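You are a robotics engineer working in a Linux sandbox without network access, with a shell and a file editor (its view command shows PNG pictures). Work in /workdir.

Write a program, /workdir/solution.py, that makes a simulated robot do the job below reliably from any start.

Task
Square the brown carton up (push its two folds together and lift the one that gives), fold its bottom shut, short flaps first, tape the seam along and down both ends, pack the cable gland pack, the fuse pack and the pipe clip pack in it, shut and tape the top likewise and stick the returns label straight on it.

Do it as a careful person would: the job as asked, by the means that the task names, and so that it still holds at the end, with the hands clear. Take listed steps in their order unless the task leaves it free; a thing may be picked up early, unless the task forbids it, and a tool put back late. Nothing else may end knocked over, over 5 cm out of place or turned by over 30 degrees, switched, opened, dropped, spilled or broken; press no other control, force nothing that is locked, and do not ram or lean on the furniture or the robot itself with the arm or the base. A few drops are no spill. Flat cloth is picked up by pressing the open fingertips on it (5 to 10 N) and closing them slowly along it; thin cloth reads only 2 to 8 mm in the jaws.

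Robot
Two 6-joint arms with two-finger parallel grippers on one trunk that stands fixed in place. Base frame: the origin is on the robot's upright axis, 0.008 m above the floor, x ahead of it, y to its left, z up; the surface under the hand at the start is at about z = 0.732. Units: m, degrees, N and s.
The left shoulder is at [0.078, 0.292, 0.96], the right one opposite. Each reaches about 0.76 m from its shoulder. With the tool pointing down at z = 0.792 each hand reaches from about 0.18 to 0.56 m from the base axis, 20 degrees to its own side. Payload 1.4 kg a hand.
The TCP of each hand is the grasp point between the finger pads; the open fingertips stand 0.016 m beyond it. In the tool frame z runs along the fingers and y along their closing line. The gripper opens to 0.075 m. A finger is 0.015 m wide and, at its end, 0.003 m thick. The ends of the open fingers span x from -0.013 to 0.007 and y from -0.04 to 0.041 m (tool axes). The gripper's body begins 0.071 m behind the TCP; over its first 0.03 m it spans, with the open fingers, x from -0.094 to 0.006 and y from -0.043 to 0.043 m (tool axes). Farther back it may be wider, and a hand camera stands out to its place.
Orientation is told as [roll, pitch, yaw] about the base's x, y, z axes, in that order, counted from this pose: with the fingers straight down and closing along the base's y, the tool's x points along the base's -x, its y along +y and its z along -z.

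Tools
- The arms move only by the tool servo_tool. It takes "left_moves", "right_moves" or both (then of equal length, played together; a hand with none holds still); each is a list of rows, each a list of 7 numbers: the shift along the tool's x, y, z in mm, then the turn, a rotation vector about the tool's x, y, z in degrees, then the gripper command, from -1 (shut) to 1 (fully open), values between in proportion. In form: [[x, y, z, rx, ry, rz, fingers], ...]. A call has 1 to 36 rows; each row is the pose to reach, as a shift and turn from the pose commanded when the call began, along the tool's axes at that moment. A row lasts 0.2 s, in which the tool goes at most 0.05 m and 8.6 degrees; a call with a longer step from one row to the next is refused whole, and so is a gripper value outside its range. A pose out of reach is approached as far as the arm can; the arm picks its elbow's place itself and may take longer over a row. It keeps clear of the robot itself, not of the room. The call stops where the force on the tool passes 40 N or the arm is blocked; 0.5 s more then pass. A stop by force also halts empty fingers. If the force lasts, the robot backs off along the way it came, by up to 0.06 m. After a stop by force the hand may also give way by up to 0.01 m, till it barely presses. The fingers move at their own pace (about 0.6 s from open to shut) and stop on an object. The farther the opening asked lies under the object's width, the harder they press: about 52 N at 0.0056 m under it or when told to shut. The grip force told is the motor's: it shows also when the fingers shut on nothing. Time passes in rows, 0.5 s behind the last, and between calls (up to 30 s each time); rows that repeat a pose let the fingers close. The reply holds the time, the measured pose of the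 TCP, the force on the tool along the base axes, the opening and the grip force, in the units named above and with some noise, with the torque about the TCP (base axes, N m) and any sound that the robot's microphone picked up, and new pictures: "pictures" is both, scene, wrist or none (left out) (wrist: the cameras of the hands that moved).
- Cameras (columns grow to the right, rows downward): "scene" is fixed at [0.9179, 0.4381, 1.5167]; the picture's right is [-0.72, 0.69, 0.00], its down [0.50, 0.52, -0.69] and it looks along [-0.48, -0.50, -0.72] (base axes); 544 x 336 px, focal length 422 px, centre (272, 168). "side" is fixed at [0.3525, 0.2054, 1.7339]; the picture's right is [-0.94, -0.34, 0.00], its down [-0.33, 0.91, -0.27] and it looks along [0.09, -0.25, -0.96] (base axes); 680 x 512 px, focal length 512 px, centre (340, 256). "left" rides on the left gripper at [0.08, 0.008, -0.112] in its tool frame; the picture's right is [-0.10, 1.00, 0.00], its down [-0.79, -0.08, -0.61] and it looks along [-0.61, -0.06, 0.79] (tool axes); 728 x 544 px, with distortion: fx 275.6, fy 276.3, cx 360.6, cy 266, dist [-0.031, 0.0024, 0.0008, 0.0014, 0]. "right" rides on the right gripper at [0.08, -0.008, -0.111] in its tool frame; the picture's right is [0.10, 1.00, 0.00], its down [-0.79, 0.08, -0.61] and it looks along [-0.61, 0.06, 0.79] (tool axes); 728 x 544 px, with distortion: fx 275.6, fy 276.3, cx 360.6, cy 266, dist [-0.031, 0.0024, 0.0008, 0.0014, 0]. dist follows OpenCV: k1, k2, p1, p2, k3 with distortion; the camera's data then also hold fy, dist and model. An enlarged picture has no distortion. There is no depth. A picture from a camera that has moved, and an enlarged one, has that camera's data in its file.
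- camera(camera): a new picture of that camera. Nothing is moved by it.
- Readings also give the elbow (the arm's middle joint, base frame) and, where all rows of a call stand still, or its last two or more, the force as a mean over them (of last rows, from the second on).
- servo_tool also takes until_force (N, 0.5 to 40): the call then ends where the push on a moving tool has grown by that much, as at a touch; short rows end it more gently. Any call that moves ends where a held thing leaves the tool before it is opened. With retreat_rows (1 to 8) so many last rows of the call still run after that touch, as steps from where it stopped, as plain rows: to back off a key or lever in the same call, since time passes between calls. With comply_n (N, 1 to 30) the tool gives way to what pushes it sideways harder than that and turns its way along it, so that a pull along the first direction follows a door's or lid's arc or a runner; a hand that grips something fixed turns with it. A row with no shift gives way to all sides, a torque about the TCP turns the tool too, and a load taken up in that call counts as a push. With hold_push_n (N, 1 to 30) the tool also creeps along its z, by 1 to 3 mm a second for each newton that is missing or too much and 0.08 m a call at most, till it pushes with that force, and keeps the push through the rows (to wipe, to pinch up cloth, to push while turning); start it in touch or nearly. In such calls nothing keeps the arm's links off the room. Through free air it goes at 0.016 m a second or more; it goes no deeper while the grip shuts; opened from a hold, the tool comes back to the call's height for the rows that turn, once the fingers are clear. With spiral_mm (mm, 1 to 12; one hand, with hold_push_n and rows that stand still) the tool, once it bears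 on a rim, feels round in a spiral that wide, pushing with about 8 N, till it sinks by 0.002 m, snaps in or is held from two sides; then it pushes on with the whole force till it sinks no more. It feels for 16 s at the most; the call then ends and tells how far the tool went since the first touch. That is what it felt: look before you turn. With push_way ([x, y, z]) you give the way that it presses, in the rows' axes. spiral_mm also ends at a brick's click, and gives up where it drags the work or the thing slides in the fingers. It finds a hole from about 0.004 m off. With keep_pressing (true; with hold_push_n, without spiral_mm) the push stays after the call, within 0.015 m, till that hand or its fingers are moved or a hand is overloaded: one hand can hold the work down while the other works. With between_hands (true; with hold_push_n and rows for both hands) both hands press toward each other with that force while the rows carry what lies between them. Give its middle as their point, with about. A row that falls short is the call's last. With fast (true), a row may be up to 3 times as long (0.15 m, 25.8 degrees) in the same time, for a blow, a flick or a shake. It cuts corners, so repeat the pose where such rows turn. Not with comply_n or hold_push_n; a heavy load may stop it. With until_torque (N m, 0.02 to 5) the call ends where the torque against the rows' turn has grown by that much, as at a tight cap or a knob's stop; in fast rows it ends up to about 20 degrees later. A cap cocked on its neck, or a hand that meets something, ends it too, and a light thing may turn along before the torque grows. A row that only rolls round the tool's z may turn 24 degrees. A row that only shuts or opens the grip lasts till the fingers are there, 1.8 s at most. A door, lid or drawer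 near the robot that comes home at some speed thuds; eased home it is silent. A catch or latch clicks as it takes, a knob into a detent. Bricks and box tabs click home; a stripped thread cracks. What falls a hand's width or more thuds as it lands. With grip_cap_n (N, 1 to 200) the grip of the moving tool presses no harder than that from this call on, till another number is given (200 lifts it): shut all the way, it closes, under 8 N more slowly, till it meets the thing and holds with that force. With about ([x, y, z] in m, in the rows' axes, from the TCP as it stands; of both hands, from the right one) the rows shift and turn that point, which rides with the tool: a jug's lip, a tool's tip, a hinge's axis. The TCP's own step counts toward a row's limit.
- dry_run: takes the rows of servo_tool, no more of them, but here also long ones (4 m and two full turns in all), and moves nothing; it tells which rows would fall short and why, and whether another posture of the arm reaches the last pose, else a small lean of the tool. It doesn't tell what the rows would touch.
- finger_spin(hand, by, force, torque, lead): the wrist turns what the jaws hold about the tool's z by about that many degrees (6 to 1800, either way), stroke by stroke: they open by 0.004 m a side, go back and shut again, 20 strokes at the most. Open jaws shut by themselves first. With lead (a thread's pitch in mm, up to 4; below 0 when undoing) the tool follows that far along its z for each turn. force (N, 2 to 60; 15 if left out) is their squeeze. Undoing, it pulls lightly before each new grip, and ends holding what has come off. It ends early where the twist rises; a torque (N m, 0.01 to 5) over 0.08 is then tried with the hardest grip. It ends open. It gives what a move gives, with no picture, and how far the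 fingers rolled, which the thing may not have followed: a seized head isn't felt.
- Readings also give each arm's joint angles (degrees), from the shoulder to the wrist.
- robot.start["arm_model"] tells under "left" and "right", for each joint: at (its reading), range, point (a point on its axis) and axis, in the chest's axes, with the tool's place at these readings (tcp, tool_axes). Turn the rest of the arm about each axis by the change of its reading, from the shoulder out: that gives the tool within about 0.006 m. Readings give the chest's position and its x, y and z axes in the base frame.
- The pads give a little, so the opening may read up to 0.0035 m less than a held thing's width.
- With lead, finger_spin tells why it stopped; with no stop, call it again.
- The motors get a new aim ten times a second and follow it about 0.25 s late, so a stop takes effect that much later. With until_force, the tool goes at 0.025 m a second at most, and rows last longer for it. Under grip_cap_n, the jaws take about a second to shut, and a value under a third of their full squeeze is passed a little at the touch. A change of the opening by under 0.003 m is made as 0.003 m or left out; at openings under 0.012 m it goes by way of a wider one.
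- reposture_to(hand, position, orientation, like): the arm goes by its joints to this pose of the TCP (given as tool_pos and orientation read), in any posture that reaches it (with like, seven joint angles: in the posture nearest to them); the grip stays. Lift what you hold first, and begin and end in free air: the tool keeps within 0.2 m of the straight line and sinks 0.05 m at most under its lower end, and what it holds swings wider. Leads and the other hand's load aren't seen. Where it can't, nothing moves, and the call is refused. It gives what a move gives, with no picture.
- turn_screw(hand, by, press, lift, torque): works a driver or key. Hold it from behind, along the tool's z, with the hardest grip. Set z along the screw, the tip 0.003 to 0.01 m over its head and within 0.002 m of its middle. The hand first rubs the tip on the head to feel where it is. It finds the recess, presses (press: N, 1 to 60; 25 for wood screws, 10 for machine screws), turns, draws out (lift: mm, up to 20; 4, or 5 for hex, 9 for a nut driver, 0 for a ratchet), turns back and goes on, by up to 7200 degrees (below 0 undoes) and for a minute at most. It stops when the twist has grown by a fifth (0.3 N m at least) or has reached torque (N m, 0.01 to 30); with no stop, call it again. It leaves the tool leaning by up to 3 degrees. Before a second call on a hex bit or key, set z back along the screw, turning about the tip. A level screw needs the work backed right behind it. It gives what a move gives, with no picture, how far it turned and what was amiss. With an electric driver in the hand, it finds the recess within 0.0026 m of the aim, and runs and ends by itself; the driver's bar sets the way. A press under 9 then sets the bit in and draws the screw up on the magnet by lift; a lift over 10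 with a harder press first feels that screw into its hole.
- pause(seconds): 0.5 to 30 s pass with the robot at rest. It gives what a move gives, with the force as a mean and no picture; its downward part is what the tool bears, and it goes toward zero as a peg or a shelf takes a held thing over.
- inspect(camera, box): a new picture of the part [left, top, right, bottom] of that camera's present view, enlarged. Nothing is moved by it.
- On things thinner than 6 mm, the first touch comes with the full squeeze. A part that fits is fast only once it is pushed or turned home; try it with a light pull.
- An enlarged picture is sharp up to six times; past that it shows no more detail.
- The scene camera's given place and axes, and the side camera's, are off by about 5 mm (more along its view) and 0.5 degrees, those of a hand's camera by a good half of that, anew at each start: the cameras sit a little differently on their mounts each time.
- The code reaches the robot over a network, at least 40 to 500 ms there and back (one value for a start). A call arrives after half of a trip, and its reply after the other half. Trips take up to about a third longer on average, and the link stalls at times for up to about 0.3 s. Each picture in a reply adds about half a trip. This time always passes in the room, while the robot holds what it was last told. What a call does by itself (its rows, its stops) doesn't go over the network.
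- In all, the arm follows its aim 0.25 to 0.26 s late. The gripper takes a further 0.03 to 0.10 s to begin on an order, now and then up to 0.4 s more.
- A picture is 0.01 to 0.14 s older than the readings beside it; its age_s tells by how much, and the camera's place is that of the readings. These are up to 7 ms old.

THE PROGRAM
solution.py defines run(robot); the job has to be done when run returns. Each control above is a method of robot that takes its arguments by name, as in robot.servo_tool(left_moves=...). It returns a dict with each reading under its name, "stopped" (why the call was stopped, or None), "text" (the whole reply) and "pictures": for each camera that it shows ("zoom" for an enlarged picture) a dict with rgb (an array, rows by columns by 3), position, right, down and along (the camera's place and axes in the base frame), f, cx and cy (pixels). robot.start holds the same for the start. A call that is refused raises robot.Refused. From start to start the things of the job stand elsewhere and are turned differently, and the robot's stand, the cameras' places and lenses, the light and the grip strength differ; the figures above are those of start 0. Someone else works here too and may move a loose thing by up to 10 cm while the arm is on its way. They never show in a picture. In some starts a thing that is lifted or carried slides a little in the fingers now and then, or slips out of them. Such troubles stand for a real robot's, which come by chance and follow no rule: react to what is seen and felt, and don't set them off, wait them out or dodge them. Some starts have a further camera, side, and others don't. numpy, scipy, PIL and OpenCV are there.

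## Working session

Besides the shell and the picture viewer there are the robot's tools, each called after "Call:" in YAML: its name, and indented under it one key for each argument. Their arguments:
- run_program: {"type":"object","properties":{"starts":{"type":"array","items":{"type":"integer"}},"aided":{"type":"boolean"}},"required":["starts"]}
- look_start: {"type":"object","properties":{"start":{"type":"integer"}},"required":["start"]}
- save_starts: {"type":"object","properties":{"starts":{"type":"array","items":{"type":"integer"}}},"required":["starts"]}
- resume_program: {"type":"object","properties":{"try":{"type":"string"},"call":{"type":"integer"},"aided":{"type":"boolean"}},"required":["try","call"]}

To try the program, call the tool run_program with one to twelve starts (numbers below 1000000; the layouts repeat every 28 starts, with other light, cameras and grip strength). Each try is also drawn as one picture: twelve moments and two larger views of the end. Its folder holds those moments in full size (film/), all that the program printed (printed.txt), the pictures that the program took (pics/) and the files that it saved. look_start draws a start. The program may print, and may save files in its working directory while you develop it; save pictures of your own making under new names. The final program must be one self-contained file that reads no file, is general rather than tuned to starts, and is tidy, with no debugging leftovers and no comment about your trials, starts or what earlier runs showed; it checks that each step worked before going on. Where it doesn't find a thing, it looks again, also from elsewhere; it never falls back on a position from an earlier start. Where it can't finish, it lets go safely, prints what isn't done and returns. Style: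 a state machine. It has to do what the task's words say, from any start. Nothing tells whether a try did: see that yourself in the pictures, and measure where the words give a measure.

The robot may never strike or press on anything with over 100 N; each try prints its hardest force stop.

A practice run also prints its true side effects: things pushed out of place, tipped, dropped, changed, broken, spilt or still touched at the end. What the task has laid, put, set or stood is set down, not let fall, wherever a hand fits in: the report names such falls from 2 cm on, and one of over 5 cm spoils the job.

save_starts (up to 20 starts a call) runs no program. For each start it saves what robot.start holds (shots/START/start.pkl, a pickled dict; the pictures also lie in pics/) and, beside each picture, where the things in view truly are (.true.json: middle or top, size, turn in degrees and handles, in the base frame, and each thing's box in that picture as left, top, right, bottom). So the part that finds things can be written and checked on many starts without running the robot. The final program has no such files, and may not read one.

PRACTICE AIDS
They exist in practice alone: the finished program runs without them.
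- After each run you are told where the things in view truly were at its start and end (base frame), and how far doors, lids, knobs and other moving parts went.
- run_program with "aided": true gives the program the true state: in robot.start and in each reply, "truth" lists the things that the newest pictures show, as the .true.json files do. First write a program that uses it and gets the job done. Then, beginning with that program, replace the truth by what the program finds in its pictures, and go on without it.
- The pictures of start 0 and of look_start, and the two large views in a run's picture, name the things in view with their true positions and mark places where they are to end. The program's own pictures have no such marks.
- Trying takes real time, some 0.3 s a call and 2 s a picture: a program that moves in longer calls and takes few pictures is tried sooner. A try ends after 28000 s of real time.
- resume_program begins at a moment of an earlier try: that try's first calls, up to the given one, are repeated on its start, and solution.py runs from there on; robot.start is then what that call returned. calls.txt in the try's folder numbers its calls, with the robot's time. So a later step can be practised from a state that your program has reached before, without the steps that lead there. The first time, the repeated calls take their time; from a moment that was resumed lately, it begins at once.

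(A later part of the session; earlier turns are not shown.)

```bash
cd /workdir && cat core.py
```

```text
import re
from collections import Counter, namedtuple
from contextlib import suppress
from copy import copy
from itertools import cycle

import cv2
import numpy as np
from scipy.optimize import least_squares
from scipy.spatial.distance import cdist
from scipy.spatial.transform import Rotation

X, Y, Z = np.eye(3)
DOWN = np.diag([-1.0, 1.0, -1.0])


class Setback(Exception):
    """A step did not come out as it should."""


# ---------------------------------------------------------------- geometry

def unit(v):
    v = np.asarray(v, float)
    return v / np.linalg.norm(v)


def cross(a, b):
    a, b = np.asarray(a, float), np.asarray(b, float)
    return a[..., [1, 2, 0]] * b[..., [2, 0, 1]] - a[..., [2, 0, 1]] * b[..., [1, 2, 0]]


def sin(deg):
    return np.sin(np.radians(deg))


def cos(deg):
    return np.cos(np.radians(deg))


def wrap(deg, period=360):
    return (deg + period / 2) % period - period / 2


def heading(v):
    return np.degrees(np.arctan2(v[1], v[0]))


def rot(axis, deg):
    x, y, z = unit(axis)
    K = np.array([[0, -z, y], [z, 0, -x], [-y, x, 0]])
    return np.eye(3) + sin(deg) * K + (1 - cos(deg)) * K @ K


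def rotvec(R):
    return Rotation.from_matrix(R).as_rotvec(degrees=True)


def rpy(roll, pitch, yaw):
    return rot(Z, yaw) @ rot(Y, pitch) @ rot(X, roll) @ DOWN


def aim(z, x=None, y=None):
    """Axes whose z is given and whose x (or y) lies as near as it can to the one given."""
    z = unit(z)
    x = unit(cross(cross(z, x) if y is None else y, z))
    return np.column_stack([x, cross(z, x), z])


def pose(p=(0, 0, 0), R=None):
    T = np.eye(4)
    T[:3, 3] = p
    if R is not None:
        T[:3, :3] = R
    return T


def inv(T):
    return pose(-T[:3, :3].T @ T[:3, 3], T[:3, :3].T)


def app(T, p):
    return np.asarray(p, float) @ T[:3, :3].T + T[:3, 3]


def shifted(T, d):
    return pose(T[:3, 3] + d, T[:3, :3])


def turned(T, point, axis, deg):
    R = rot(axis, deg)
    return pose(point - R @ point, R) @ T


def apart(A, B):
    """Distance and angle between two poses."""
    c = (np.trace(A[:3, :3].T @ B[:3, :3]) - 1) / 2
    return np.linalg.norm(A[:3, 3] - B[:3, 3]), np.degrees(np.arccos(np.clip(c, -1, 1)))


def blend(A, B, t):
    w = rotvec(A[:3, :3].T @ B[:3, :3])
    R = A[:3, :3] @ Rotation.from_rotvec(w * t, degrees=True).as_matrix()
    return pose(A[:3, 3] * (1 - t) + B[:3, 3] * t, R)


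# ---------------------------------------------------------------- the arms

JOINT_LOW = np.array([-148, -88, 2, -88, 2, -118.0])
JOINT_HIGH = np.array([173, 118, 175, 88, 178, 118.0])
STIFFNESS = np.array([80, 80, 80, 10, 10, 10.0])        # N m per radian
DEAD_BAND = np.array([0.1, 0.6, 0.5, 0.6, 0.4, 0.3])    # degrees by which friction holds a joint back
MOST_TRIM = np.array([2, 2, 2, 7, 7, 7])
UPPER_ARM, FOREARM, WRIST_LINK, ELBOW_OFFSET = 0.264, 0.2522, 0.074, np.radians(13.76)
WRIST = np.array([-0.0441, 0, -0.1664])                 # in tool axes
TIP = np.array([0, 0, 0.016])
OPEN = 0.075


def dot(a, b):
    return (a * b).sum(-1)


def ik(sign, T):
    """Joint angles of the left (+1) or right (-1) arm for tool poses, and the reach left over."""
    x, z = T[..., :3, 0], T[..., :3, 2]
    W = T[..., :3, 3] + T[..., :3, :3] @ WRIST - [0.06, 0.3 * sign, 0.96]
    az = np.arctan2(W[..., 1], W[..., 0])
    out = np.multiply.outer(np.cos(az), X) + np.multiply.outer(np.sin(az), Y)
    phi = np.arctan2(dot(z, out), z[..., 2]) % (2 * np.pi)
    r = dot(W, out) - 0.02 - WRIST_LINK * np.sin(phi)
    h = W[..., 2] - WRIST_LINK * np.cos(phi)
    span = np.hypot(r, h)
    bend = np.arccos(np.clip((span ** 2 - UPPER_ARM ** 2 - FOREARM ** 2) / (2 * UPPER_ARM * FOREARM), -1, 1))
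    q2 = np.arctan2(r, h) - np.arctan2(FOREARM * np.sin(bend), UPPER_ARM + FOREARM * np.cos(bend))
    q3 = bend + ELBOW_OFFSET
    q5 = np.pi / 2 + sign * np.arcsin(np.clip(cross(out, z)[..., 2], -1, 1))
    a5 = -np.cos(phi)[..., None] * out + np.multiply.outer(np.sin(phi), Z)
    q6 = sign * np.arctan2(dot(cross(a5, x), z), -dot(a5, x))
    return np.degrees(np.stack([-sign * az, q2, q3, phi - q2 - q3, q5, q6], -1)), UPPER_ARM + FOREARM - span


def fk(sign, q):
    """Tool poses for joint angles, with a point on and the direction of each joint's axis."""
    q = np.moveaxis(np.radians(q), -1, 0)[..., None]
    out = np.cos(q[0]) * X - sign * np.sin(q[0]) * Y
    side = cross(Z, out)

    def lean(a):
        return np.sin(a) * out + np.cos(a) * Z

    base = np.array([0.06, 0.3 * sign, 0.96]) + 0 * out
    shoulder = base + 0.02 * out
    elbow = shoulder + UPPER_ARM * lean(q[1])
    cuff = elbow + FOREARM * lean(q[1] + q[2] - ELBOW_OFFSET)
    phi = q[1] + q[2] + q[3]
    wrist = cuff + WRIST_LINK * lean(phi)
    a5 = lean(phi - np.pi / 2)
    z = np.sin(q[4]) * lean(phi) - sign * np.cos(q[4]) * side
    x = sign * np.sin(q[5]) * cross(z, a5) - np.cos(q[5]) * a5
    T = np.zeros(x.shape[:-1] + (4, 4))
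    T[..., :3, :] = np.stack([x, cross(z, x), z, wrist - WRIST[0] * x - WRIST[2] * z], -1)
    T[..., 3, 3] = 1
    return (T, np.stack([base, shoulder, elbow, cuff, wrist, wrist], -2),
            np.stack([0 * out - sign * Z, side, side, side, sign * a5, -sign * z], -2))


def leeway(sign, T):
    """How far poses are inside the arm's limits, in degrees or millimetres of reach."""
    q, slack = ik(sign, T)
    return np.minimum(np.minimum(q - JOINT_LOW, JOINT_HIGH - q).min(-1), slack * 1000)


# Balls (x, y, z, radius; millimetres, tool axes) that enclose one finger and the rest of the hand.
FINGER_BALLS = np.array([(1, 1, 12, 5), (-3, 2, 0, 8), (-3, 4, -16, 9), (-18, 4, -18, 9), (-6, 10, -34, 12),
                         (-30, 10, -36, 12), (-8, 13, -55, 14), (-33, 13, -55, 14), (-58, 13, -55, 14),
                         (-83, 13, -60, 14)]) / 1000
HAND_BALLS = np.array([(x, y, -75, 18) for x in (-9, -44, -79) for y in (-30, 0, 30)]
                      + [(-44, 0, z, 34) for z in (-105, -135, -165, -190)]
                      + [(x, 0, -122, 10) for x in (0, 20, 40, 60)] + [(87, 0, -122, 17), (-83, 0, -100, 20)]) / 1000


class Block:
    """An oriented box that the arms keep clear of."""

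    def __init__(self, T, size, middle=(0, 0, 0)):
        self.T, self.half = T @ pose(middle), np.asarray(size, float) / 2

    def distance(self, points):
        d = np.abs((points - self.T[:3, 3]) @ self.T[:3, :3]) - self.half
        return np.linalg.norm(np.maximum(d, 0), axis=-1) + np.minimum(d.max(-1), 0)


class Balls:
    """Balls (x, y, z, radius) that an arm keeps clear of."""

    def __init__(self, balls):
        self.balls = balls

    def distance(self, points):
        parts = np.array_split(points.reshape(-1, 3), 1 + points.size // 15000)
        return np.concatenate([(cdist(part, self.balls[:, :3]) - self.balls[:, 3]).min(1) for part in parts]).reshape(points.shape[:-1])


TRUNK = [Block(pose((0.0, 0, 0.78)), (0.31, 0.86, 0.16)), Block(pose((-0.03, 0, 1.3)), (0.08, 0.08, 1.0)),
         Block(pose((0.06, 0.3, 0.9)), (0.13, 0.13, 0.2)), Block(pose((0.06, -0.3, 0.9)), (0.13, 0.13, 0.2))]


class Way:
    """A waypoint: where the tool is to be, the force it is to exert there and its opening."""

    def __init__(self, T, force=(0, 0, 0), gap=None):
        self.T, self.force, self.gap = T, np.asarray(force, float), gap


class Arm:
    """One soft arm. Its joints and its foot lie a little off what is told of them, and commands lead
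    the wanted pose by what load and friction take away."""

    def __init__(self, name, reply):
        self.name, self.sign = name, 1 if name == 'left' else -1
        self.offset, self.shift = np.zeros(6), np.zeros(3)
        self.read(reply)
        self.order = self.gap
        self.carry()
        self.halted()

    def read(self, reply):
        self.told = pose(reply[self.name + '_tool_pos'], rpy(*reply[self.name + '_orientation']))
        self.T = self.truly(self.told)
        self.q = ik(self.sign, self.T)[0]
        self.gap = reply[self.name + '_finger_gap']

    def truly(self, told):
        return shifted(fk(self.sign, ik(self.sign, told)[0] + self.offset)[0], self.shift)

    def as_told(self, T):
        return fk(self.sign, ik(self.sign, shifted(T, -self.shift))[0] - self.offset)[0]

    def calibrate(self, offset, shift):
        goal, self.offset, self.shift = self.as_told(self.goal), offset, shift
        self.T, self.goal = self.truly(self.told), self.truly(goal)
        self.q = ik(self.sign, self.T)[0]

    def halted(self):
        self.command, self.goal = self.told, self.T
        self.force, self.lead, self.trim = np.zeros(3), np.zeros(6), np.zeros(6)

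    def carry(self, weight=0.0, middle=TIP, contact=TIP, balls=()):
        """Tells the arm what it holds: its weight, middle, working point and shape, in tool axes."""
        self.weight, self.middle, self.contact, self.load = weight, middle, contact, np.reshape(balls, (-1, 4))

    def balls(self, q, gap=None):
        """The balls that enclose the arm and its load at these joint angles."""
        finger = FINGER_BALLS + [0, (self.gap if gap is None else gap) / 2, 0, 0]
        local = np.vstack([finger, finger * [1, -1, 1, 1], HAND_BALLS, self.load])
        T, joints, axes = fk(self.sign, q)
        hand = np.swapaxes(T[..., :3, :3] @ local[:, :3].T, -1, -2) + T[..., None, :3, 3]
        elbow, cuff, wrist = joints[..., 2, :], joints[..., 3, :], joints[..., 4, :]
        crook = elbow + 0.24 * cross(cuff - elbow, axes[..., 2, :])
        links = [wrist + d * self.sign * axes[..., 4, :] for d in (0.035, 0.065)]
        links += [cuff + t * (crook - cuff) for t in np.linspace(0, 1, 6)] + [elbow]
        middles = np.concatenate([hand, np.stack(links, -2)], -2)
        radii = np.concatenate([local[:, 3], [0.046, 0.046, 0.046, 0.048, 0.052, 0.06, 0.068, 0.068, 0.06]])
        return np.concatenate([middles, np.broadcast_to(radii[:, None], middles.shape[:-1] + (1,))], -1)

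    def clearance(self, q, obstacles, gap=None):
        balls = self.balls(q, gap)
        return np.min([(o.distance(balls[..., :3]) - balls[..., 3]).min(-1) for o in obstacles], 0)

    def route(self, T, obstacles, other, gap, margin=0.025):
        """Poses that lead the arm to T past the obstacles and the other arm when joined in joint space, or None.
        The robot itself judges its arms as they are commanded."""
        obstacles, judged = obstacles + [Balls(other.balls(other.q))], TRUNK + [Balls(other.balls(ik(other.sign, other.command)[0]))]

        def clearance(q):
            return np.minimum(self.clearance(q, obstacles, gap), self.clearance(q - self.offset, judged, gap))

        ends = np.array([ik(self.sign, self.goal)[0], ik(self.sign, T)[0]])
        room = np.minimum(clearance(ends) - 0.003, margin)

        def free(a, b):
            q = np.linspace(a, b, int(np.abs(b - a).max() / 2.5) + 2)
            need = np.minimum((room + 0.0006 * np.abs(q[:, None] - ends).max(-1)).min(1), margin)
            return (clearance(q) >= need).all()

        if free(*ends):
            return [T]
        rng = np.random.default_rng(0)
        trees, weight = ([[ends[0]]], [[ends[1]]]), np.array([1, 1, 0.8, 0.5, 0.4, 0.2])
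        for i in range(1500):
            spread = (8 + i / 15) / np.sqrt(weight)
            q = np.clip(rng.normal(ends[0] + rng.random() * (ends[1] - ends[0]), spread), JOINT_LOW + 8, JOINT_HIGH - 8)
            if q[2] < 25 or np.abs(ik(self.sign, fk(self.sign, q)[0])[0] - q).max() > 1 or not free(q, q):
                continue
            joined = []
            for tree in trees:
                near = sorted(tree, key=lambda path: np.linalg.norm((path[-1] - q) * weight))[:3]
                path = next((path for path in near if free(path[-1], q)), None)
                if path is not None:
                    tree.append(path + [q])
                    joined.append(path)
            if len(joined) == 2:
                path, at, poses = joined[0] + [q] + joined[1][::-1], 0, []
                while at < len(path) - 1:
                    at = next(k for k in range(len(path) - 1, at, -1) if k == at + 1 or free(path[at], path[k]))
                    poses.append(fk(self.sign, path[at])[0])
                return poses
        return None

    def levers(self, q, point):
        """Motion of a point of the tool per radian of each joint."""
        T, points, axes = fk(self.sign, q)
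        return cross(axes, (T[..., :3, :] @ [*point, 1])[..., None, :] - points)

    def pressing(self, poses, force):
        """Where the tool is commanded to when its fingertips exert a force in these poses."""
        q = ik(self.sign, poses)[0]
        return fk(self.sign, q + np.degrees(self.levers(q, TIP) @ force / STIFFNESS))[0]

    def step(self, T, force):
        """Moves the goal on to T and returns the command that brings the tool there."""
        q = ik(self.sign, T)[0]
        change = q - ik(self.sign, self.goal)[0]
        self.lead = np.clip(self.lead + change / 0.4, -1, 1)
        self.trim = self.trim * np.exp(-np.abs(change).max() / 25)
        self.goal, self.force = T, force
        torque = self.levers(q, self.contact) @ force + self.levers(q, self.middle) @ (self.weight * Z)
        return self.as_told(fk(self.sign, q + np.degrees(torque / STIFFNESS) + self.lead * DEAD_BAND + self.trim)[0])

    def error(self):
        """Where the contact point is, less where it is meant to be."""
        return app(self.T, self.contact) - app(self.goal, self.contact)

    def correct(self, blocked=()):
        """Works the remaining error into the next command, except along blocked directions."""
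        goal = shifted(self.goal, sum((d * (d @ self.error()) for d in blocked), np.zeros(3)))
        miss = ik(self.sign, goal)[0] - self.q
        off = np.abs(miss) > 0.12
        self.trim = np.clip(self.trim + 0.8 * miss * off, -MOST_TRIM, MOST_TRIM)
        self.lead = np.where(off & (miss * self.lead < 0), 0.5 * np.sign(miss), self.lead)

    def resistance(self, direction):
        """The force that the contact point meets along a direction, reckoned from how far it lags."""
        levers = self.levers(self.q, self.contact)
        give = levers.T / STIFFNESS @ levers @ direction
        return self.force @ direction - give @ self.error() / (give @ give)

    def push(self):
        """The force that the contact point exerts, reckoned from how far the joints are bent."""
        torque = STIFFNESS * np.radians(ik(self.sign, self.command)[0] - ik(self.sign, self.told)[0])
        torque -= self.levers(self.q, self.middle) @ (self.weight * Z)
        trust = 1 / (STIFFNESS * (DEAD_BAND + 0.1))
        return np.linalg.lstsq(self.levers(self.q, self.contact) * trust[:, None], torque * trust, rcond=None)[0]


class Body:
    """Both arms."""

    def __init__(self, robot):
        self.robot, self.heard, self.trail = robot, '', []
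        self.left, self.right = self.arms = Arm('left', robot.start), Arm('right', robot.start)

    def take(self, reply):
        for arm in self.arms:
            arm.read(reply)
        self.heard += ' '.join(re.findall('heard: (.*)', reply['text']))
        return reply

    def move(self, left=None, right=None, speed=0.2, rest=0, by_joints=False, **options):
        """Leads the arms through waypoints together."""
        ways = {}
        for arm, way in ((self.left, left), (self.right, right)):
            if way is not None:
                ways[arm] = [w if isinstance(w, Way) else Way(w) for w in (way if isinstance(way, list) else [way])]
        rows = []
        for i in range(max(map(len, ways.values()))):
            legs = {arm: (Way(arm.goal, arm.force, arm.order), way[min(i, len(way) - 1)]) for arm, way in ways.items()}
            count = max(self.rows_for(arm, a.T, b.T, speed, by_joints) for arm, (a, b) in legs.items())
            self.trail.append({arm: None if by_joints else Way(arm.goal, gap=arm.order) for arm in ways})
            for t in np.arange(1, count + 1) / count:
                rows.append({})
                for arm, (a, b) in legs.items():
                    if by_joints:
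                        T = fk(arm.sign, (1 - t) * ik(arm.sign, a.T)[0] + t * ik(arm.sign, b.T)[0])[0]
                    else:
                        T = blend(a.T, b.T, t)
                    arm.order = a.gap if b.gap is None else b.gap if by_joints else (1 - t) * a.gap + t * b.gap
                    rows[-1][arm] = arm.step(T, (1 - t) * a.force + t * b.force), arm.order
        self.play(rows + rows[-1:] * rest, options)

    @staticmethod
    def rows_for(arm, A, B, speed, by_joints):
        length, angle = apart(A, B)
        if by_joints:
            angle = max(angle, np.abs(ik(arm.sign, A)[0] - ik(arm.sign, B)[0]).max())
        return max(1, int(np.ceil(max(length / (0.2 * speed), angle / min(8.3, 3 + 25 * speed)))))

    def play(self, rows, options):
        """Sends rows of commands. A stop makes both arms slack, so one that only holds still is told its command
        again. Something that slides out of a hand which carries nothing is no reason to stop."""
        moving, through, self.heard = list(rows[0]), True, ''
        while rows:
            batch, last = [], {arm: arm.command for arm in rows[0]}
            for row in rows:
                parts = max(self.rows_for(arm, last[arm], T, 0.24, False) for arm, (T, _) in row.items())
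                batch += [{arm: (blend(last[arm], T, (k + 1) / parts), gap) for arm, (T, gap) in row.items()}
                          for k in range(parts)]
                last = {arm: T for arm, (T, _) in row.items()}
            moves = {}
            for arm in last:
                steps = [(inv(arm.command) @ row[arm][0], row[arm][1]) for row in batch[:36]]
                moves[arm.name + '_moves'] = [
                    [*(1000 * D[:3, 3]).tolist(), *rotvec(D[:3, :3]).tolist(), min(1.0, float(2 * gap / OPEN - 1))]
                    for D, gap in steps]
                arm.command = batch[:36][-1][arm][0]
            reply = self.take(self.robot.servo_tool(**moves, **options))
            stop, rows = reply['stopped'], batch[36:]
            if stop:
                still = {arm: (arm.command, arm.order) for arm in self.arms if arm not in moving and through}
                for arm in self.arms:
                    arm.command = arm.told
                if 'left the tool' in stop and not any(arm.weight and arm.name + ' hand' in stop for arm in self.arms):
                    rows = [{**still, **row} for row in batch[int(re.search(r'\d+|$', stop).group() or 36):] or batch[-1:]]
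                else:
                    rows, through = [still] * bool(still), False
            elif 'would meet' in reply['text']:
                self.relax(moving)
                rows, through = [], False
        if not through:
            for arm in moving:
                arm.halted()
            raise Setback('an arm has met something')

    def clear(self, *arms):
        """Notes that these arms are in free air."""
        self.trail.append(dict.fromkeys(arms))

    def go(self, arm, way, **options):
        self.move(**{arm.name: way}, **options)

    def other(self, arm):
        return self.right if arm is self.left else self.left

    def travel(self, arm, T, obstacles, gap=None):
        """Takes an arm to T through free air."""
        poses = arm.route(T, obstacles, self.other(arm), max(arm.gap, gap or 0))
        if poses is None:
            raise Setback('no free way for the %s arm' % arm.name)
        self.go(arm, [Way(P, gap=gap) for P in poses], by_joints=True)

    def settle(self, *arms, within=0.002, blocked=(), tries=3):
        """Corrects the arms until their contact points are where they are meant to be. Returns whether they are."""
        for left in range(tries, -1, -1):
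            off = [arm for arm in arms if
                   np.linalg.norm(arm.error() - sum((d * (d @ arm.error()) for d in blocked), np.zeros(3))) > within]
            if not off or not left:
                return not off
            for arm in off:
                arm.correct(blocked)
            self.move(**{arm.name: Way(arm.goal, arm.force) for arm in off})

    def grip(self, arm, gap, cap=200):
        self.go(arm, Way(arm.goal, arm.force, gap), rest=7, grip_cap_n=cap)
        return arm.gap

    def wait(self, seconds):
        self.take(self.robot.pause(seconds=seconds))

    def relax(self, arms):
        """Commands arms to where they are, when it isn't known how much of a command they have taken."""
        for arm in arms:
            angles = Rotation.from_matrix(arm.told[:3, :3] @ DOWN).as_euler('xyz', degrees=True)
            with suppress(self.robot.Refused):
                self.robot.reposture_to(hand=arm.name, position=arm.told[:3, 3].tolist(), orientation=angles.tolist())
```

```bash
cd /workdir && cat plan.py job0.py job9.py
```

```text
# ---------------------------------------------------------------- choosing how to hold the tool

ATTITUDES = np.array([rot(Z, az) @ rot(Y, -lean) @ rot(Z, spin - az) @ DOWN for lean in range(0, 91, 10)
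                      for az in np.linspace(0, 360, max(1, round(36 * sin(lean))), endpoint=False)
                      for spin in range(0, 360, 15)])


def at(points, R, contact=TIP):
    """Tool poses, one for each attitude and point, that bring the contact to the points."""
    points = np.reshape(points, (-1, 3))
    T = np.zeros(R.shape[:-2] + (len(points), 4, 4))
    T[..., :3, :3] = R[..., None, :, :]
    T[..., :3, 3] = points - (R @ contact)[..., None, :]
    T[..., 3, 3] = 1
    return T


class Options:
    """Sequences of poses by which an arm could do a step, rated by how well they keep from the arm's
    limits and from the obstacles, which are given for each pose. The fingers' ends may touch things."""

    def __init__(self, arm, poses, obstacles, gaps=0.0, cost=0.0, most=400, touch=True):
        poses = np.asarray(poses)
        free = leeway(arm.sign, poses).min(1)
        cost = cost + 3 * np.exp(-free.clip(0) / 7)
        order = np.array([k for k in np.argsort(cost) if free[k] > 3], int)
        if len(order) > most:
            order = order[(np.linspace(0, 1, most) ** 2 * (len(order) - most)).astype(int) + np.arange(most)]
        if not len(order):
            raise Setback('the %s arm cannot reach' % arm.name)
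        q = ik(arm.sign, poses[order])[0]
        balls = np.stack([arm.balls(q[:, k], g) for k, g in enumerate(np.broadcast_to(gaps, q.shape[1]))], 1)
        rest = np.delete(balls, [0, 1, 10, 11], -2) if touch else balls
        wanted = np.linalg.norm(rest[0, 0, :, :3] - app(poses[order[0], 0], TIP), axis=-1)
        wanted = np.clip(0.3 * wanted, 0.005 if touch else 0.02, 0.03)
        room = np.min([(o.distance(rest[:, k, :, :3]) - rest[:, k, :, 3]) / wanted
                       for k, some in enumerate(obstacles) for o in some + TRUNK], (0, 2))
        fits = room > -0.1
        if not fits.any():
            raise Setback('the %s arm has no room' % arm.name)
        self.poses, self.balls = poses[order][fits], balls[fits]
        self.cost = (cost[order] + 3 * np.exp(-3 * room))[fits]
        self.rating = np.full(len(poses), np.inf)
        self.rating[order[fits]] = self.cost

    def beside(self, balls):
        """The costs with the other arm's balls, given for each pose, in the way."""
        room = np.min([(Balls(theirs).distance(mine[..., :3]) - mine[..., 3]).min(1)
                       for mine, theirs in zip(np.swapaxes(self.balls, 0, 1), cycle(balls))], 0)
        return self.cost + 4 * np.exp(-room / 0.015), room

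    def best(self, balls=None):
        cost, room = (self.cost, np.ones(len(self.cost))) if balls is None else self.beside(balls)
        k = cost.argmin()
        if room[k] < 0.004:
            raise Setback('the arms would be in each other\'s way')
        return Plan(self.poses[k], self.balls[k], cost[k])


Plan = namedtuple('Plan', 'poses balls cost')


def together(a, b):
    """The best plans for two arms that go through their poses side by side."""
    found = []
    for i in {0, a.beside(b.balls[b.cost.argmin()])[0].argmin()}:
        for _ in range(2):
            j = b.beside(a.balls[i])[0].argmin()
            cost = a.beside(b.balls[j])[0]
            i = cost.argmin()
        found.append((cost[i] + b.cost[j], j))
    j = min(found)[1]
    return a.best(b.balls[j]), Plan(b.poses[j], b.balls[j], b.cost[j])


def leaning(toward, within):
    """The attitudes whose fingers point within an angle of a direction, and a cost for how far they are off it."""
    along = ATTITUDES[:, :, 2] @ unit(toward)
    return ATTITUDES[along > cos(within)], 1 - along[along > cos(within)]


def gripping(toward, within):
    """Those of them in which the fingertips grip a face in that direction. Their edge on the camera's side is slippery."""
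    R, off = leaning(toward, within)
    x, _, z = (toward @ R).T
    grips = (x < 0.55 * z) & (x > -0.8 * z)
    return R[grips], off[grips]


# ---------------------------------------------------------------- the carton

LENGTH, WIDTH, FLAP, BOARD, SLOT = 0.22, 0.15, 0.075, 0.004, 0.006
OPENED, SHUT = (0, 0, 0, 0), (90, 90, 90, 90)


def cuboid(size, middle=(0, 0, 0)):
    return np.array([(x, y, z) for x in (-0.5, 0.5) for y in (-0.5, 0.5) for z in (-0.5, 0.5)]) * size + middle


def flap_frame(B, side, angle=0.0, corner=90.0):
    """The frame of an upper flap: origin on its hinge, z toward its edge, x out of its outer face. B is the
    carton's frame, with x along the seam toward the right. Sides count from there: 0 and 2 are the short ones."""
    if side % 2:
        hinge = pose((0.075 * cos(corner), 0.075 * sin(corner), 0.0505), rot(Z, 90))
    else:
        hinge = pose((0.11, 0, 0.047), rot(Z, corner - 90))
    return B @ np.diag([-1, -1, 1, 1] if side > 1 else [1] * 4) @ hinge @ pose((BOARD / 2, 0, 0), rot(Y, -angle))


def carton_pieces(B, upper=OPENED, lower=OPENED, corner=90.0):
    """The corners of the walls and flaps."""
    pieces = []
    for side in range(4):
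        span, height = (LENGTH, 0.101) if side % 2 else (WIDTH, 0.094)
        pieces.append(app(flap_frame(B, side, 0, corner), cuboid((BOARD, span, height), (0, 0, -height / 2))))
        flap = cuboid((BOARD, span - SLOT, FLAP), (0, 0, FLAP / 2))
        pieces.append(app(flap_frame(B, side, upper[side], corner), flap))
        pieces.append(app(flap_frame(B @ np.diag([1, 1, -1, 1]), side, lower[side], corner), flap))
    return pieces


def carton_blocks(B, angles=OPENED):
    """Walls and upper flaps of the standing carton. A flap whose angle is None is left out."""
    blocks = []
    for side, angle in enumerate(angles):
        span = LENGTH if side % 2 else WIDTH
        blocks.append(Block(flap_frame(B, side), (BOARD, span, 0.175), (0, 0, -0.0875)))
        if angle is not None:
            blocks.append(Block(flap_frame(B, side, angle), (BOARD, span, FLAP), (0, 0, FLAP / 2)))
    return blocks


def rim(length, width, z=0.0):
    """Points all round a rectangle."""
    t = np.linspace(-0.5, 0.5, 9)
    return np.array([p for a in t for b in (-0.5, 0.5) for p in ((a * length, b * width, z), (b * length, a * width, z))])


def spacing(poses, points, obstacles):
    """How far the points of a thing keep from the obstacles at each of its poses."""
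    placed = np.swapaxes(poses[..., :3, :3] @ points.T, -1, -2) + poses[..., None, :3, 3]
    return np.min([o.distance(placed).min(-1) for o in obstacles], 0)


def places(xs, ys, yaws, z):
    return np.array([pose((x, y, z), R) for R in [rot(Z, yaw) for yaw in yaws] for x in xs for y in ys])


# ---------------------------------------------------------------- the job

LENS, AXIS, GAZE = np.array([0.08, 0, -0.112]), unit([-0.61, 0, 0.79]), unit([-0.36, 0, 0.93])
REST = np.array([0, -8, 98, 76, 90, 0.0])


class Looking:
    """Finding things, and the first two states of the job."""

    def __init__(self, robot):
        self.body = Body(robot)
        self.left, self.right = self.body.arms
        self.eyes = Eyes(self.body)
        self.room, self.packed = Room(), []
        self.carton = self.work = self.home = self.park = None

    def lookouts(self, arm, point, distances, obstacles, steep=0.55, most=400):
        """Poses from which an arm's camera looks down at a point."""
        R = ATTITUDES[(ATTITUDES @ GAZE)[:, 2] < -steep]
        poses = np.concatenate([at(point, R, LENS + d * GAZE) for d in distances])
        poses = poses[ik(arm.sign, poses[:, 0])[0][:, 1] > -20]
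        far = np.abs(ik(arm.sign, poses[:, 0])[0] - arm.q).mean(1)
        other = self.body.other(arm)
        return Options(arm, poses, [obstacles + [Balls(other.balls(other.q))]], arm.gap, far / most * 10, most, touch=False)

    def rest(self, arm, obstacles, swing=0):
        self.body.travel(arm, fk(arm.sign, REST + [swing, 0, 0, 0, 0, 0])[0], obstacles, 0)

    def withdraw(self, arm):
        """An arm stops pressing, draws back and goes to rest."""
        self.body.go(arm, [arm.goal, way_out(arm)], speed=0.06)
        self.rest(arm, self.obstacles())

    def survey(self):
        """Finds the flat carton and the leaflet roughly."""
        room, eyes = self.room, self.eyes
        air = [Block(pose((0.5, 0, room.z)), (2, 3, 0.24))]
        for swing in (10, -25):
            for arm in self.body.arms[::-1]:
                self.rest(arm, air, swing)
            views = {camera: eyes.view(camera) for camera in eyes.tones}
            for view in views.values():
                view.balance()
            found = [thing.candidates(list(views.values()), room.z, thing.region) for thing in (room.flat, room.leaflet)]
            if all(some and some[0][0] > 0.2 for some in found):
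                room.flat.T, room.leaflet.T = (place(some[0][1], room.z) for some in found)
                eyes.tones = {camera: view.balance(app(room.flat.T, cuboid((0.3, 0.18, 0)))) for camera, view in views.items()}
                return self.measure
        raise Setback('the carton is not to be seen')

    def measure(self):
        """Calibrates arms and cameras on the flat carton and finds everything else in the same pictures."""
        room, body, eyes = self.room, self.body, self.eyes
        middle = room.flat.T[:3, 3]
        air = [Block(pose((0.5, 0, room.z)), (2, 3, 0.19)),
               Block(room.leaflet.T @ SLANT, (0.48, 0.14, 0.36), (0, 0.04, 0.17))]
        shots = [Shot(camera, pose(), eyes.view(camera)) for camera in eyes.fixed]
        for arm in body.arms:
            options = self.lookouts(arm, middle, (0.28, 0.34, 0.41), air, most=4000)
            poses = options.poses[options.cost < options.cost.min() + 0.9, 0]
            q, chosen = ik(arm.sign, poses)[0], [0]
            while len(chosen) < 9:
                chosen.append(cdist(q / q.std(0), q[chosen] / q.std(0)).min(1).argmax())
            while chosen:
                body.travel(arm, poses[chosen.pop(np.abs(q[chosen] - arm.q).max(1).argmin())], air, 0)
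                shots.append(Shot(arm.name, arm.told, eyes.view(arm.name)))
            for swing in (15, -20):
                self.rest(arm, air, swing)
                shots.append(Shot(arm.name, arm.told, eyes.view(arm.name)))
        errors, mounts, x = calibrate(shots, room.flat.pieces, [*middle[:2], heading(room.flat.T[:, 0]), room.z])
        for arm in body.arms:
            arm.calibrate(*errors[arm.name])
        eyes.mounts = mounts
        views, room.z = [shot.view for shot in shots], x[3]

        def slots(T):
            points = np.array([[(x, y, 0.012) for x in np.linspace(-0.039, -0.031, 9)] for y in (-0.11, -0.08, 0.08, 0.11)])
            readings = [view.read('light', app(T, points)) for view in views]
            return np.mean(np.concatenate([np.ptp(light, axis=1)[seen.all(1)] for light, seen in readings]))

        room.flat.T = max((place(x + [0, 0, turn, 0], room.z) for turn in (0, 180)), key=slots)
        room.find_edge(views)
        room.leaflet.find(views, room.z, 0.2)
        for thing in [room.gun, room.label] + room.packs:
            if not thing.find(views, room.z, 0.4):
                self.seek(thing, air)
        return self.arrange

    def seek(self, thing, obstacles):
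        """Looks over a thing's part of the table from several places."""
        arm = self.right if thing is self.room.gun else self.left
        for x, y in ((0.5, 0.3), (0.35, 0.5), (0.65, 0.5), (0.7, 0.1), (0.3, 0.1)):
            point = np.array([x, y if arm is self.left else -0.2 - y, self.room.z])
            self.body.travel(arm, self.lookouts(arm, point, (0.33, 0.41, 0.5), obstacles).best().poses[0], obstacles, 0)
            if thing.find([self.eyes.view(arm.name)], self.room.z):
                return
        raise Setback('the %s is not to be seen' % thing.name)

    def glances(self, point, radius):
        """Views of a place from the fixed cameras and from the hands that face it and press on nothing."""
        views = self.eyes.close_ups(point, radius)
        for arm in self.body.arms:
            if unit(point - app(arm.T, LENS)) @ arm.T[:3, :3] @ AXIS > cos(55) and not arm.force.any():
                views.append(self.eyes.view(arm.name))
        return views

    def unscreened(self, views, point):
        """Hides the carton in those views in which it stands before a point."""
        for view in views:
            if self.carton and apart(view.T, self.carton.B)[0] < apart(view.T, pose(point))[0]:
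                view.hidden |= view.mask(self.carton.pieces())
        return views

    def sight(self, thing):
        """Looks where a thing is now. Returns whether it was seen at once and where it was before."""
        was, middle = thing.T, app(thing.T, thing.middle)
        views = self.unscreened(self.glances(middle, 0.13 + thing.size.max() / 2), middle)
        if not thing.find(views, self.room.z):
            self.seek(thing, self.obstacles())
            return False
        distance, angle = apart(was, thing.T)
        return distance < 0.015 and angle < 10

    def obstacles(self, *without):
        return self.room.around(*without) + (self.carton.blocks() if self.carton else [self.room.flat.block()])

    def glimpse(self, loose=()):
        """Looks at the carton from where the cameras are. Returns whether it was made out."""
        views = self.glances(self.carton.B[:3, 3], 0.27)
        best = self.carton.find(views, loose)
        for other in [self.carton.at(B) for B in self.carton.others if best < 0.8]:
            share = other.find(views, loose)
            if share > best + 0.05:
                best, self.carton = share, other
        if best:
            self.carton.others = []
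        return best > 0

    def locate(self, loose=()):
        """Finds where the opened carton is, how square, and how its loose flaps stand."""
        for arm in [None] + [arm for arm in self.body.arms if not arm.force.any() and not arm.weight]:
            if arm:
                self.look_at(arm, self.carton.B[:3, 3], (0.3, 0.36, 0.43))
            if self.glimpse(loose):
                return self.carton.B
        raise Setback('the carton is not as it should be')

    def fetch(self, arm, thing, planner):
        """Lifts a thing as the planner says, and returns where that has it go. If it slides in the fingers it is taken anew."""
        body, load = self.body, thing.load
        for _ in range(7):
            taken, held, spot = planner()
            body.travel(arm, backed(thing.T @ taken), self.obstacles(), load.gap)
            if not self.sight(thing):
                continue
            T = thing.T @ taken
            body.go(arm, backed(T, 0.05), speed=0.1)
            body.settle(arm)
            body.go(arm, T, speed=0.06)
            if np.linalg.norm(arm.error()) < 0.012:
                body.settle(arm, tries=1)
                if abs(body.grip(arm, 0, load.force) - load.width) < 0.005:
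                    thing.held = held
                    body.go(thing.burden(arm, held), shifted(T, 0.018 * Z), speed=0.08)
                    if self.feel(arm, thing) < 0.008:
                        return spot
                    if thing.held is not None:
                        body.go(arm, shifted(arm.goal, (thing.T - arm.T @ inv(thing.held))[2, 3] * Z), speed=0.05)
            self.release(arm, thing)
            self.sight(thing)
        raise Setback('the %s cannot be taken' % thing.name)

    def put(self, arm, thing, spot):
        """Carries what an arm holds to a spot, sets it down and lets go of it."""
        body = self.body
        body.travel(arm, shifted(spot @ thing.held, 0.025 * Z), self.obstacles())
        if self.feel(arm, thing) == np.inf:
            raise Setback('the %s has slipped from the hand' % thing.name)
        body.go(arm, shifted(spot @ thing.held, 0.012 * Z), speed=0.1)
        body.settle(arm)
        body.go(arm, shifted(spot @ thing.held, -0.001 * Z), speed=0.04)
        self.release(arm, thing)
        thing.T = spot
        self.sight(thing)

    def bring(self, ways):
        """Takes the arms to their waypoints through free air, the left one first."""
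        obstacles = self.obstacles()
        if self.left.clearance(ik(1, ways[self.left].T)[0], [Balls(self.right.balls(self.right.q))]) < 0.05:
            self.rest(self.right, obstacles, 10)
        for arm, way in ways.items():
            self.body.travel(arm, way.T, obstacles, way.gap)

    def slide(self, arms, path, points, around):
        """Fingertips press on top of a thing, at points of it, and lead it along a path."""
        body = self.body
        plans = dict(zip(arms, plan_slide(arms, path, points, around)))
        self.bring({arm: Way(shifted(plan.poses[0], 0.03 * Z), gap=0) for arm, plan in plans.items()})
        body.move(**{arm.name: [plan.poses[0], Way(plan.poses[0], -6 * Z)] for arm, plan in plans.items()}, speed=0.05)
        body.move(**{arm.name: [Way(T, 4.5 * unit(T[:3, 3] - S[:3, 3]) - 6 * Z) for S, T in zip(plan.poses, plan.poses[1:])]
                     for arm, plan in plans.items()}, speed=0.06)
        ends = {arm.name: shifted(arm.goal, arm.error()) for arm in arms}
        body.move(**{name: [Way(T, -4 * Z), T, shifted(T, 0.04 * Z)] for name, T in ends.items()}, speed=0.1)

    def put_aside(self, pack, claimed):
        """Moves a pack to within easy reach and off the claimed points. One that lies too far to be taken is drawn nearer."""
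        arm, room = self.left, self.room
        if not in_reach(arm, room, pack):
            path = plan_draw(room, pack, self.obstacles(pack)[1:])
            self.slide([arm], path, [pack.size[2] * Z], room.around())
            pack.T = path[-1]
            self.look_at(arm, pack.T[:3, 3], (0.25, 0.33))
            self.sight(pack)
        self.put(arm, pack, self.fetch(arm, pack, lambda: plan_aside(arm, room, pack, self.work, claimed, self.obstacles(pack))))

    def feel(self, arm, thing):
        """Looks how a thing lies in the hand. Returns how far it has slid, which is endless if it is gone."""
        was = thing.held
        arm.carry()
        thing.held = None
        if arm.gap > 0.01 > arm.order:
            views = self.eyes.close_ups(app(arm.T @ inv(was), thing.middle), 0.04 + thing.size.max() / 2)
            thing.held = thing.find_hold(self.unscreened(views, arm.T[:3, 3]) + [self.eyes.view(arm.name)], arm.T, was)
        if thing.held is None:
            return np.inf
        thing.burden(arm, thing.held)
        distance, angle = apart(was, thing.held)
        return max(distance, angle / 1000)

    def release(self, arm, thing):
        arm.carry()
        thing.held = None
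        self.body.go(arm, arm.goal)
        self.body.grip(arm, thing.load.gap)
        back = backed(arm.goal)
        self.body.go(arm, [back, shifted(back, max(0, self.room.z + thing.size[2] + 0.02 - app(back, TIP)[2]) * Z)], speed=0.1)
        self.body.clear(arm)

    def moved(self):
        """Whether the carton is seen to have been moved since the last look."""
        was = self.carton.B
        return self.glimpse() and apart(was, self.carton.B)[0] > 0.007

    def look_at(self, arm, point, distances, steep=0.55):
        obstacles = self.obstacles()
        self.body.travel(arm, self.lookouts(arm, point, distances, obstacles, steep).best().poses[0], obstacles)

    def stand_by(self, arm, blocks):
        """An arm goes to rest as near to the work as it can without being in the way of these blocks."""
        swing = next((swing for swing in (10, 0, -10, -20, -30) if arm.clearance(REST + [swing, 0, 0, 0, 0, 0], blocks, 0) > 0.06), -40)
        self.rest(arm, self.obstacles(), swing)


# The states in their order. A setback sends the job back to the first one of its line.
STAGES = [('survey', 'measure'), ('arrange', 'square'), ('stand',), ('turn_gun',), ('fold_short_flaps',), ('fold_long_flaps',),
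          ('take_gun', 'cover', 'start_tape', 'finish_tape'), ('park_gun',), ('turn_over',), ('turn',), ('take_pack', 'stow_pack'),
          ('return_gun',), ('take_label',), ('press_label',)]
MOST_ENTRIES, MOST_SETBACKS = 16, 3


class Job(Labelling):
    """The state machine. Each state is a method that returns the next one."""

    def run(self, state):
        entries, setbacks = Counter(), Counter()
        while state:
            name = state.__name__
            entries[name] += 1
            try:
                if entries[name] > MOST_ENTRIES:
                    raise Setback('this step is not getting anywhere')
                state = self.enter(state)
            except Setback as setback:
                print('%s: %s' % (name, setback))
                setbacks[name] += 1
                self.recover()
                if setbacks[name] >= MOST_SETBACKS:
                    return
                state = getattr(self, next(stage[0] for stage in STAGES if name in stage))

    def enter(self, state):
        return state()

    def recover(self):
        """Both hands stop pressing, put back what they hold and come away. What they have lost is looked for."""
        body, room = self.body, self.room
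        if self.work is None:
            return
        body.move(*(arm.goal for arm in body.arms))
        thing = next((thing for thing in [room.gun] + room.packs if thing.held is not None), None)
        arm = self.right if thing is room.gun else self.left
        if thing is not room.gun:
            self.retrace()
        if thing and self.feel(arm, thing) < np.inf:
            self.put(arm, thing, thing.T)
        self.retrace()
        if thing and not (thing in room.packs and self.carton and self.inside(thing)):
            self.sight(thing)

    def retrace(self):
        """The hands go back the way they came since they were last in free air, and from there to rest."""
        body, busy = self.body, list(self.body.arms)
        for step in body.trail[::-1]:
            for arm in [arm for arm in busy if step.get(arm, 0) is None]:
                busy.remove(arm)
                if arm.order:
                    arm.carry()
                self.rest(arm, self.obstacles())
            ways = {arm.name: step[arm] for arm in busy if arm in step}
            if ways:
                body.move(**ways, speed=0.08)


def run(robot):
    job = Job(robot)
    job.run(job.survey)
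```

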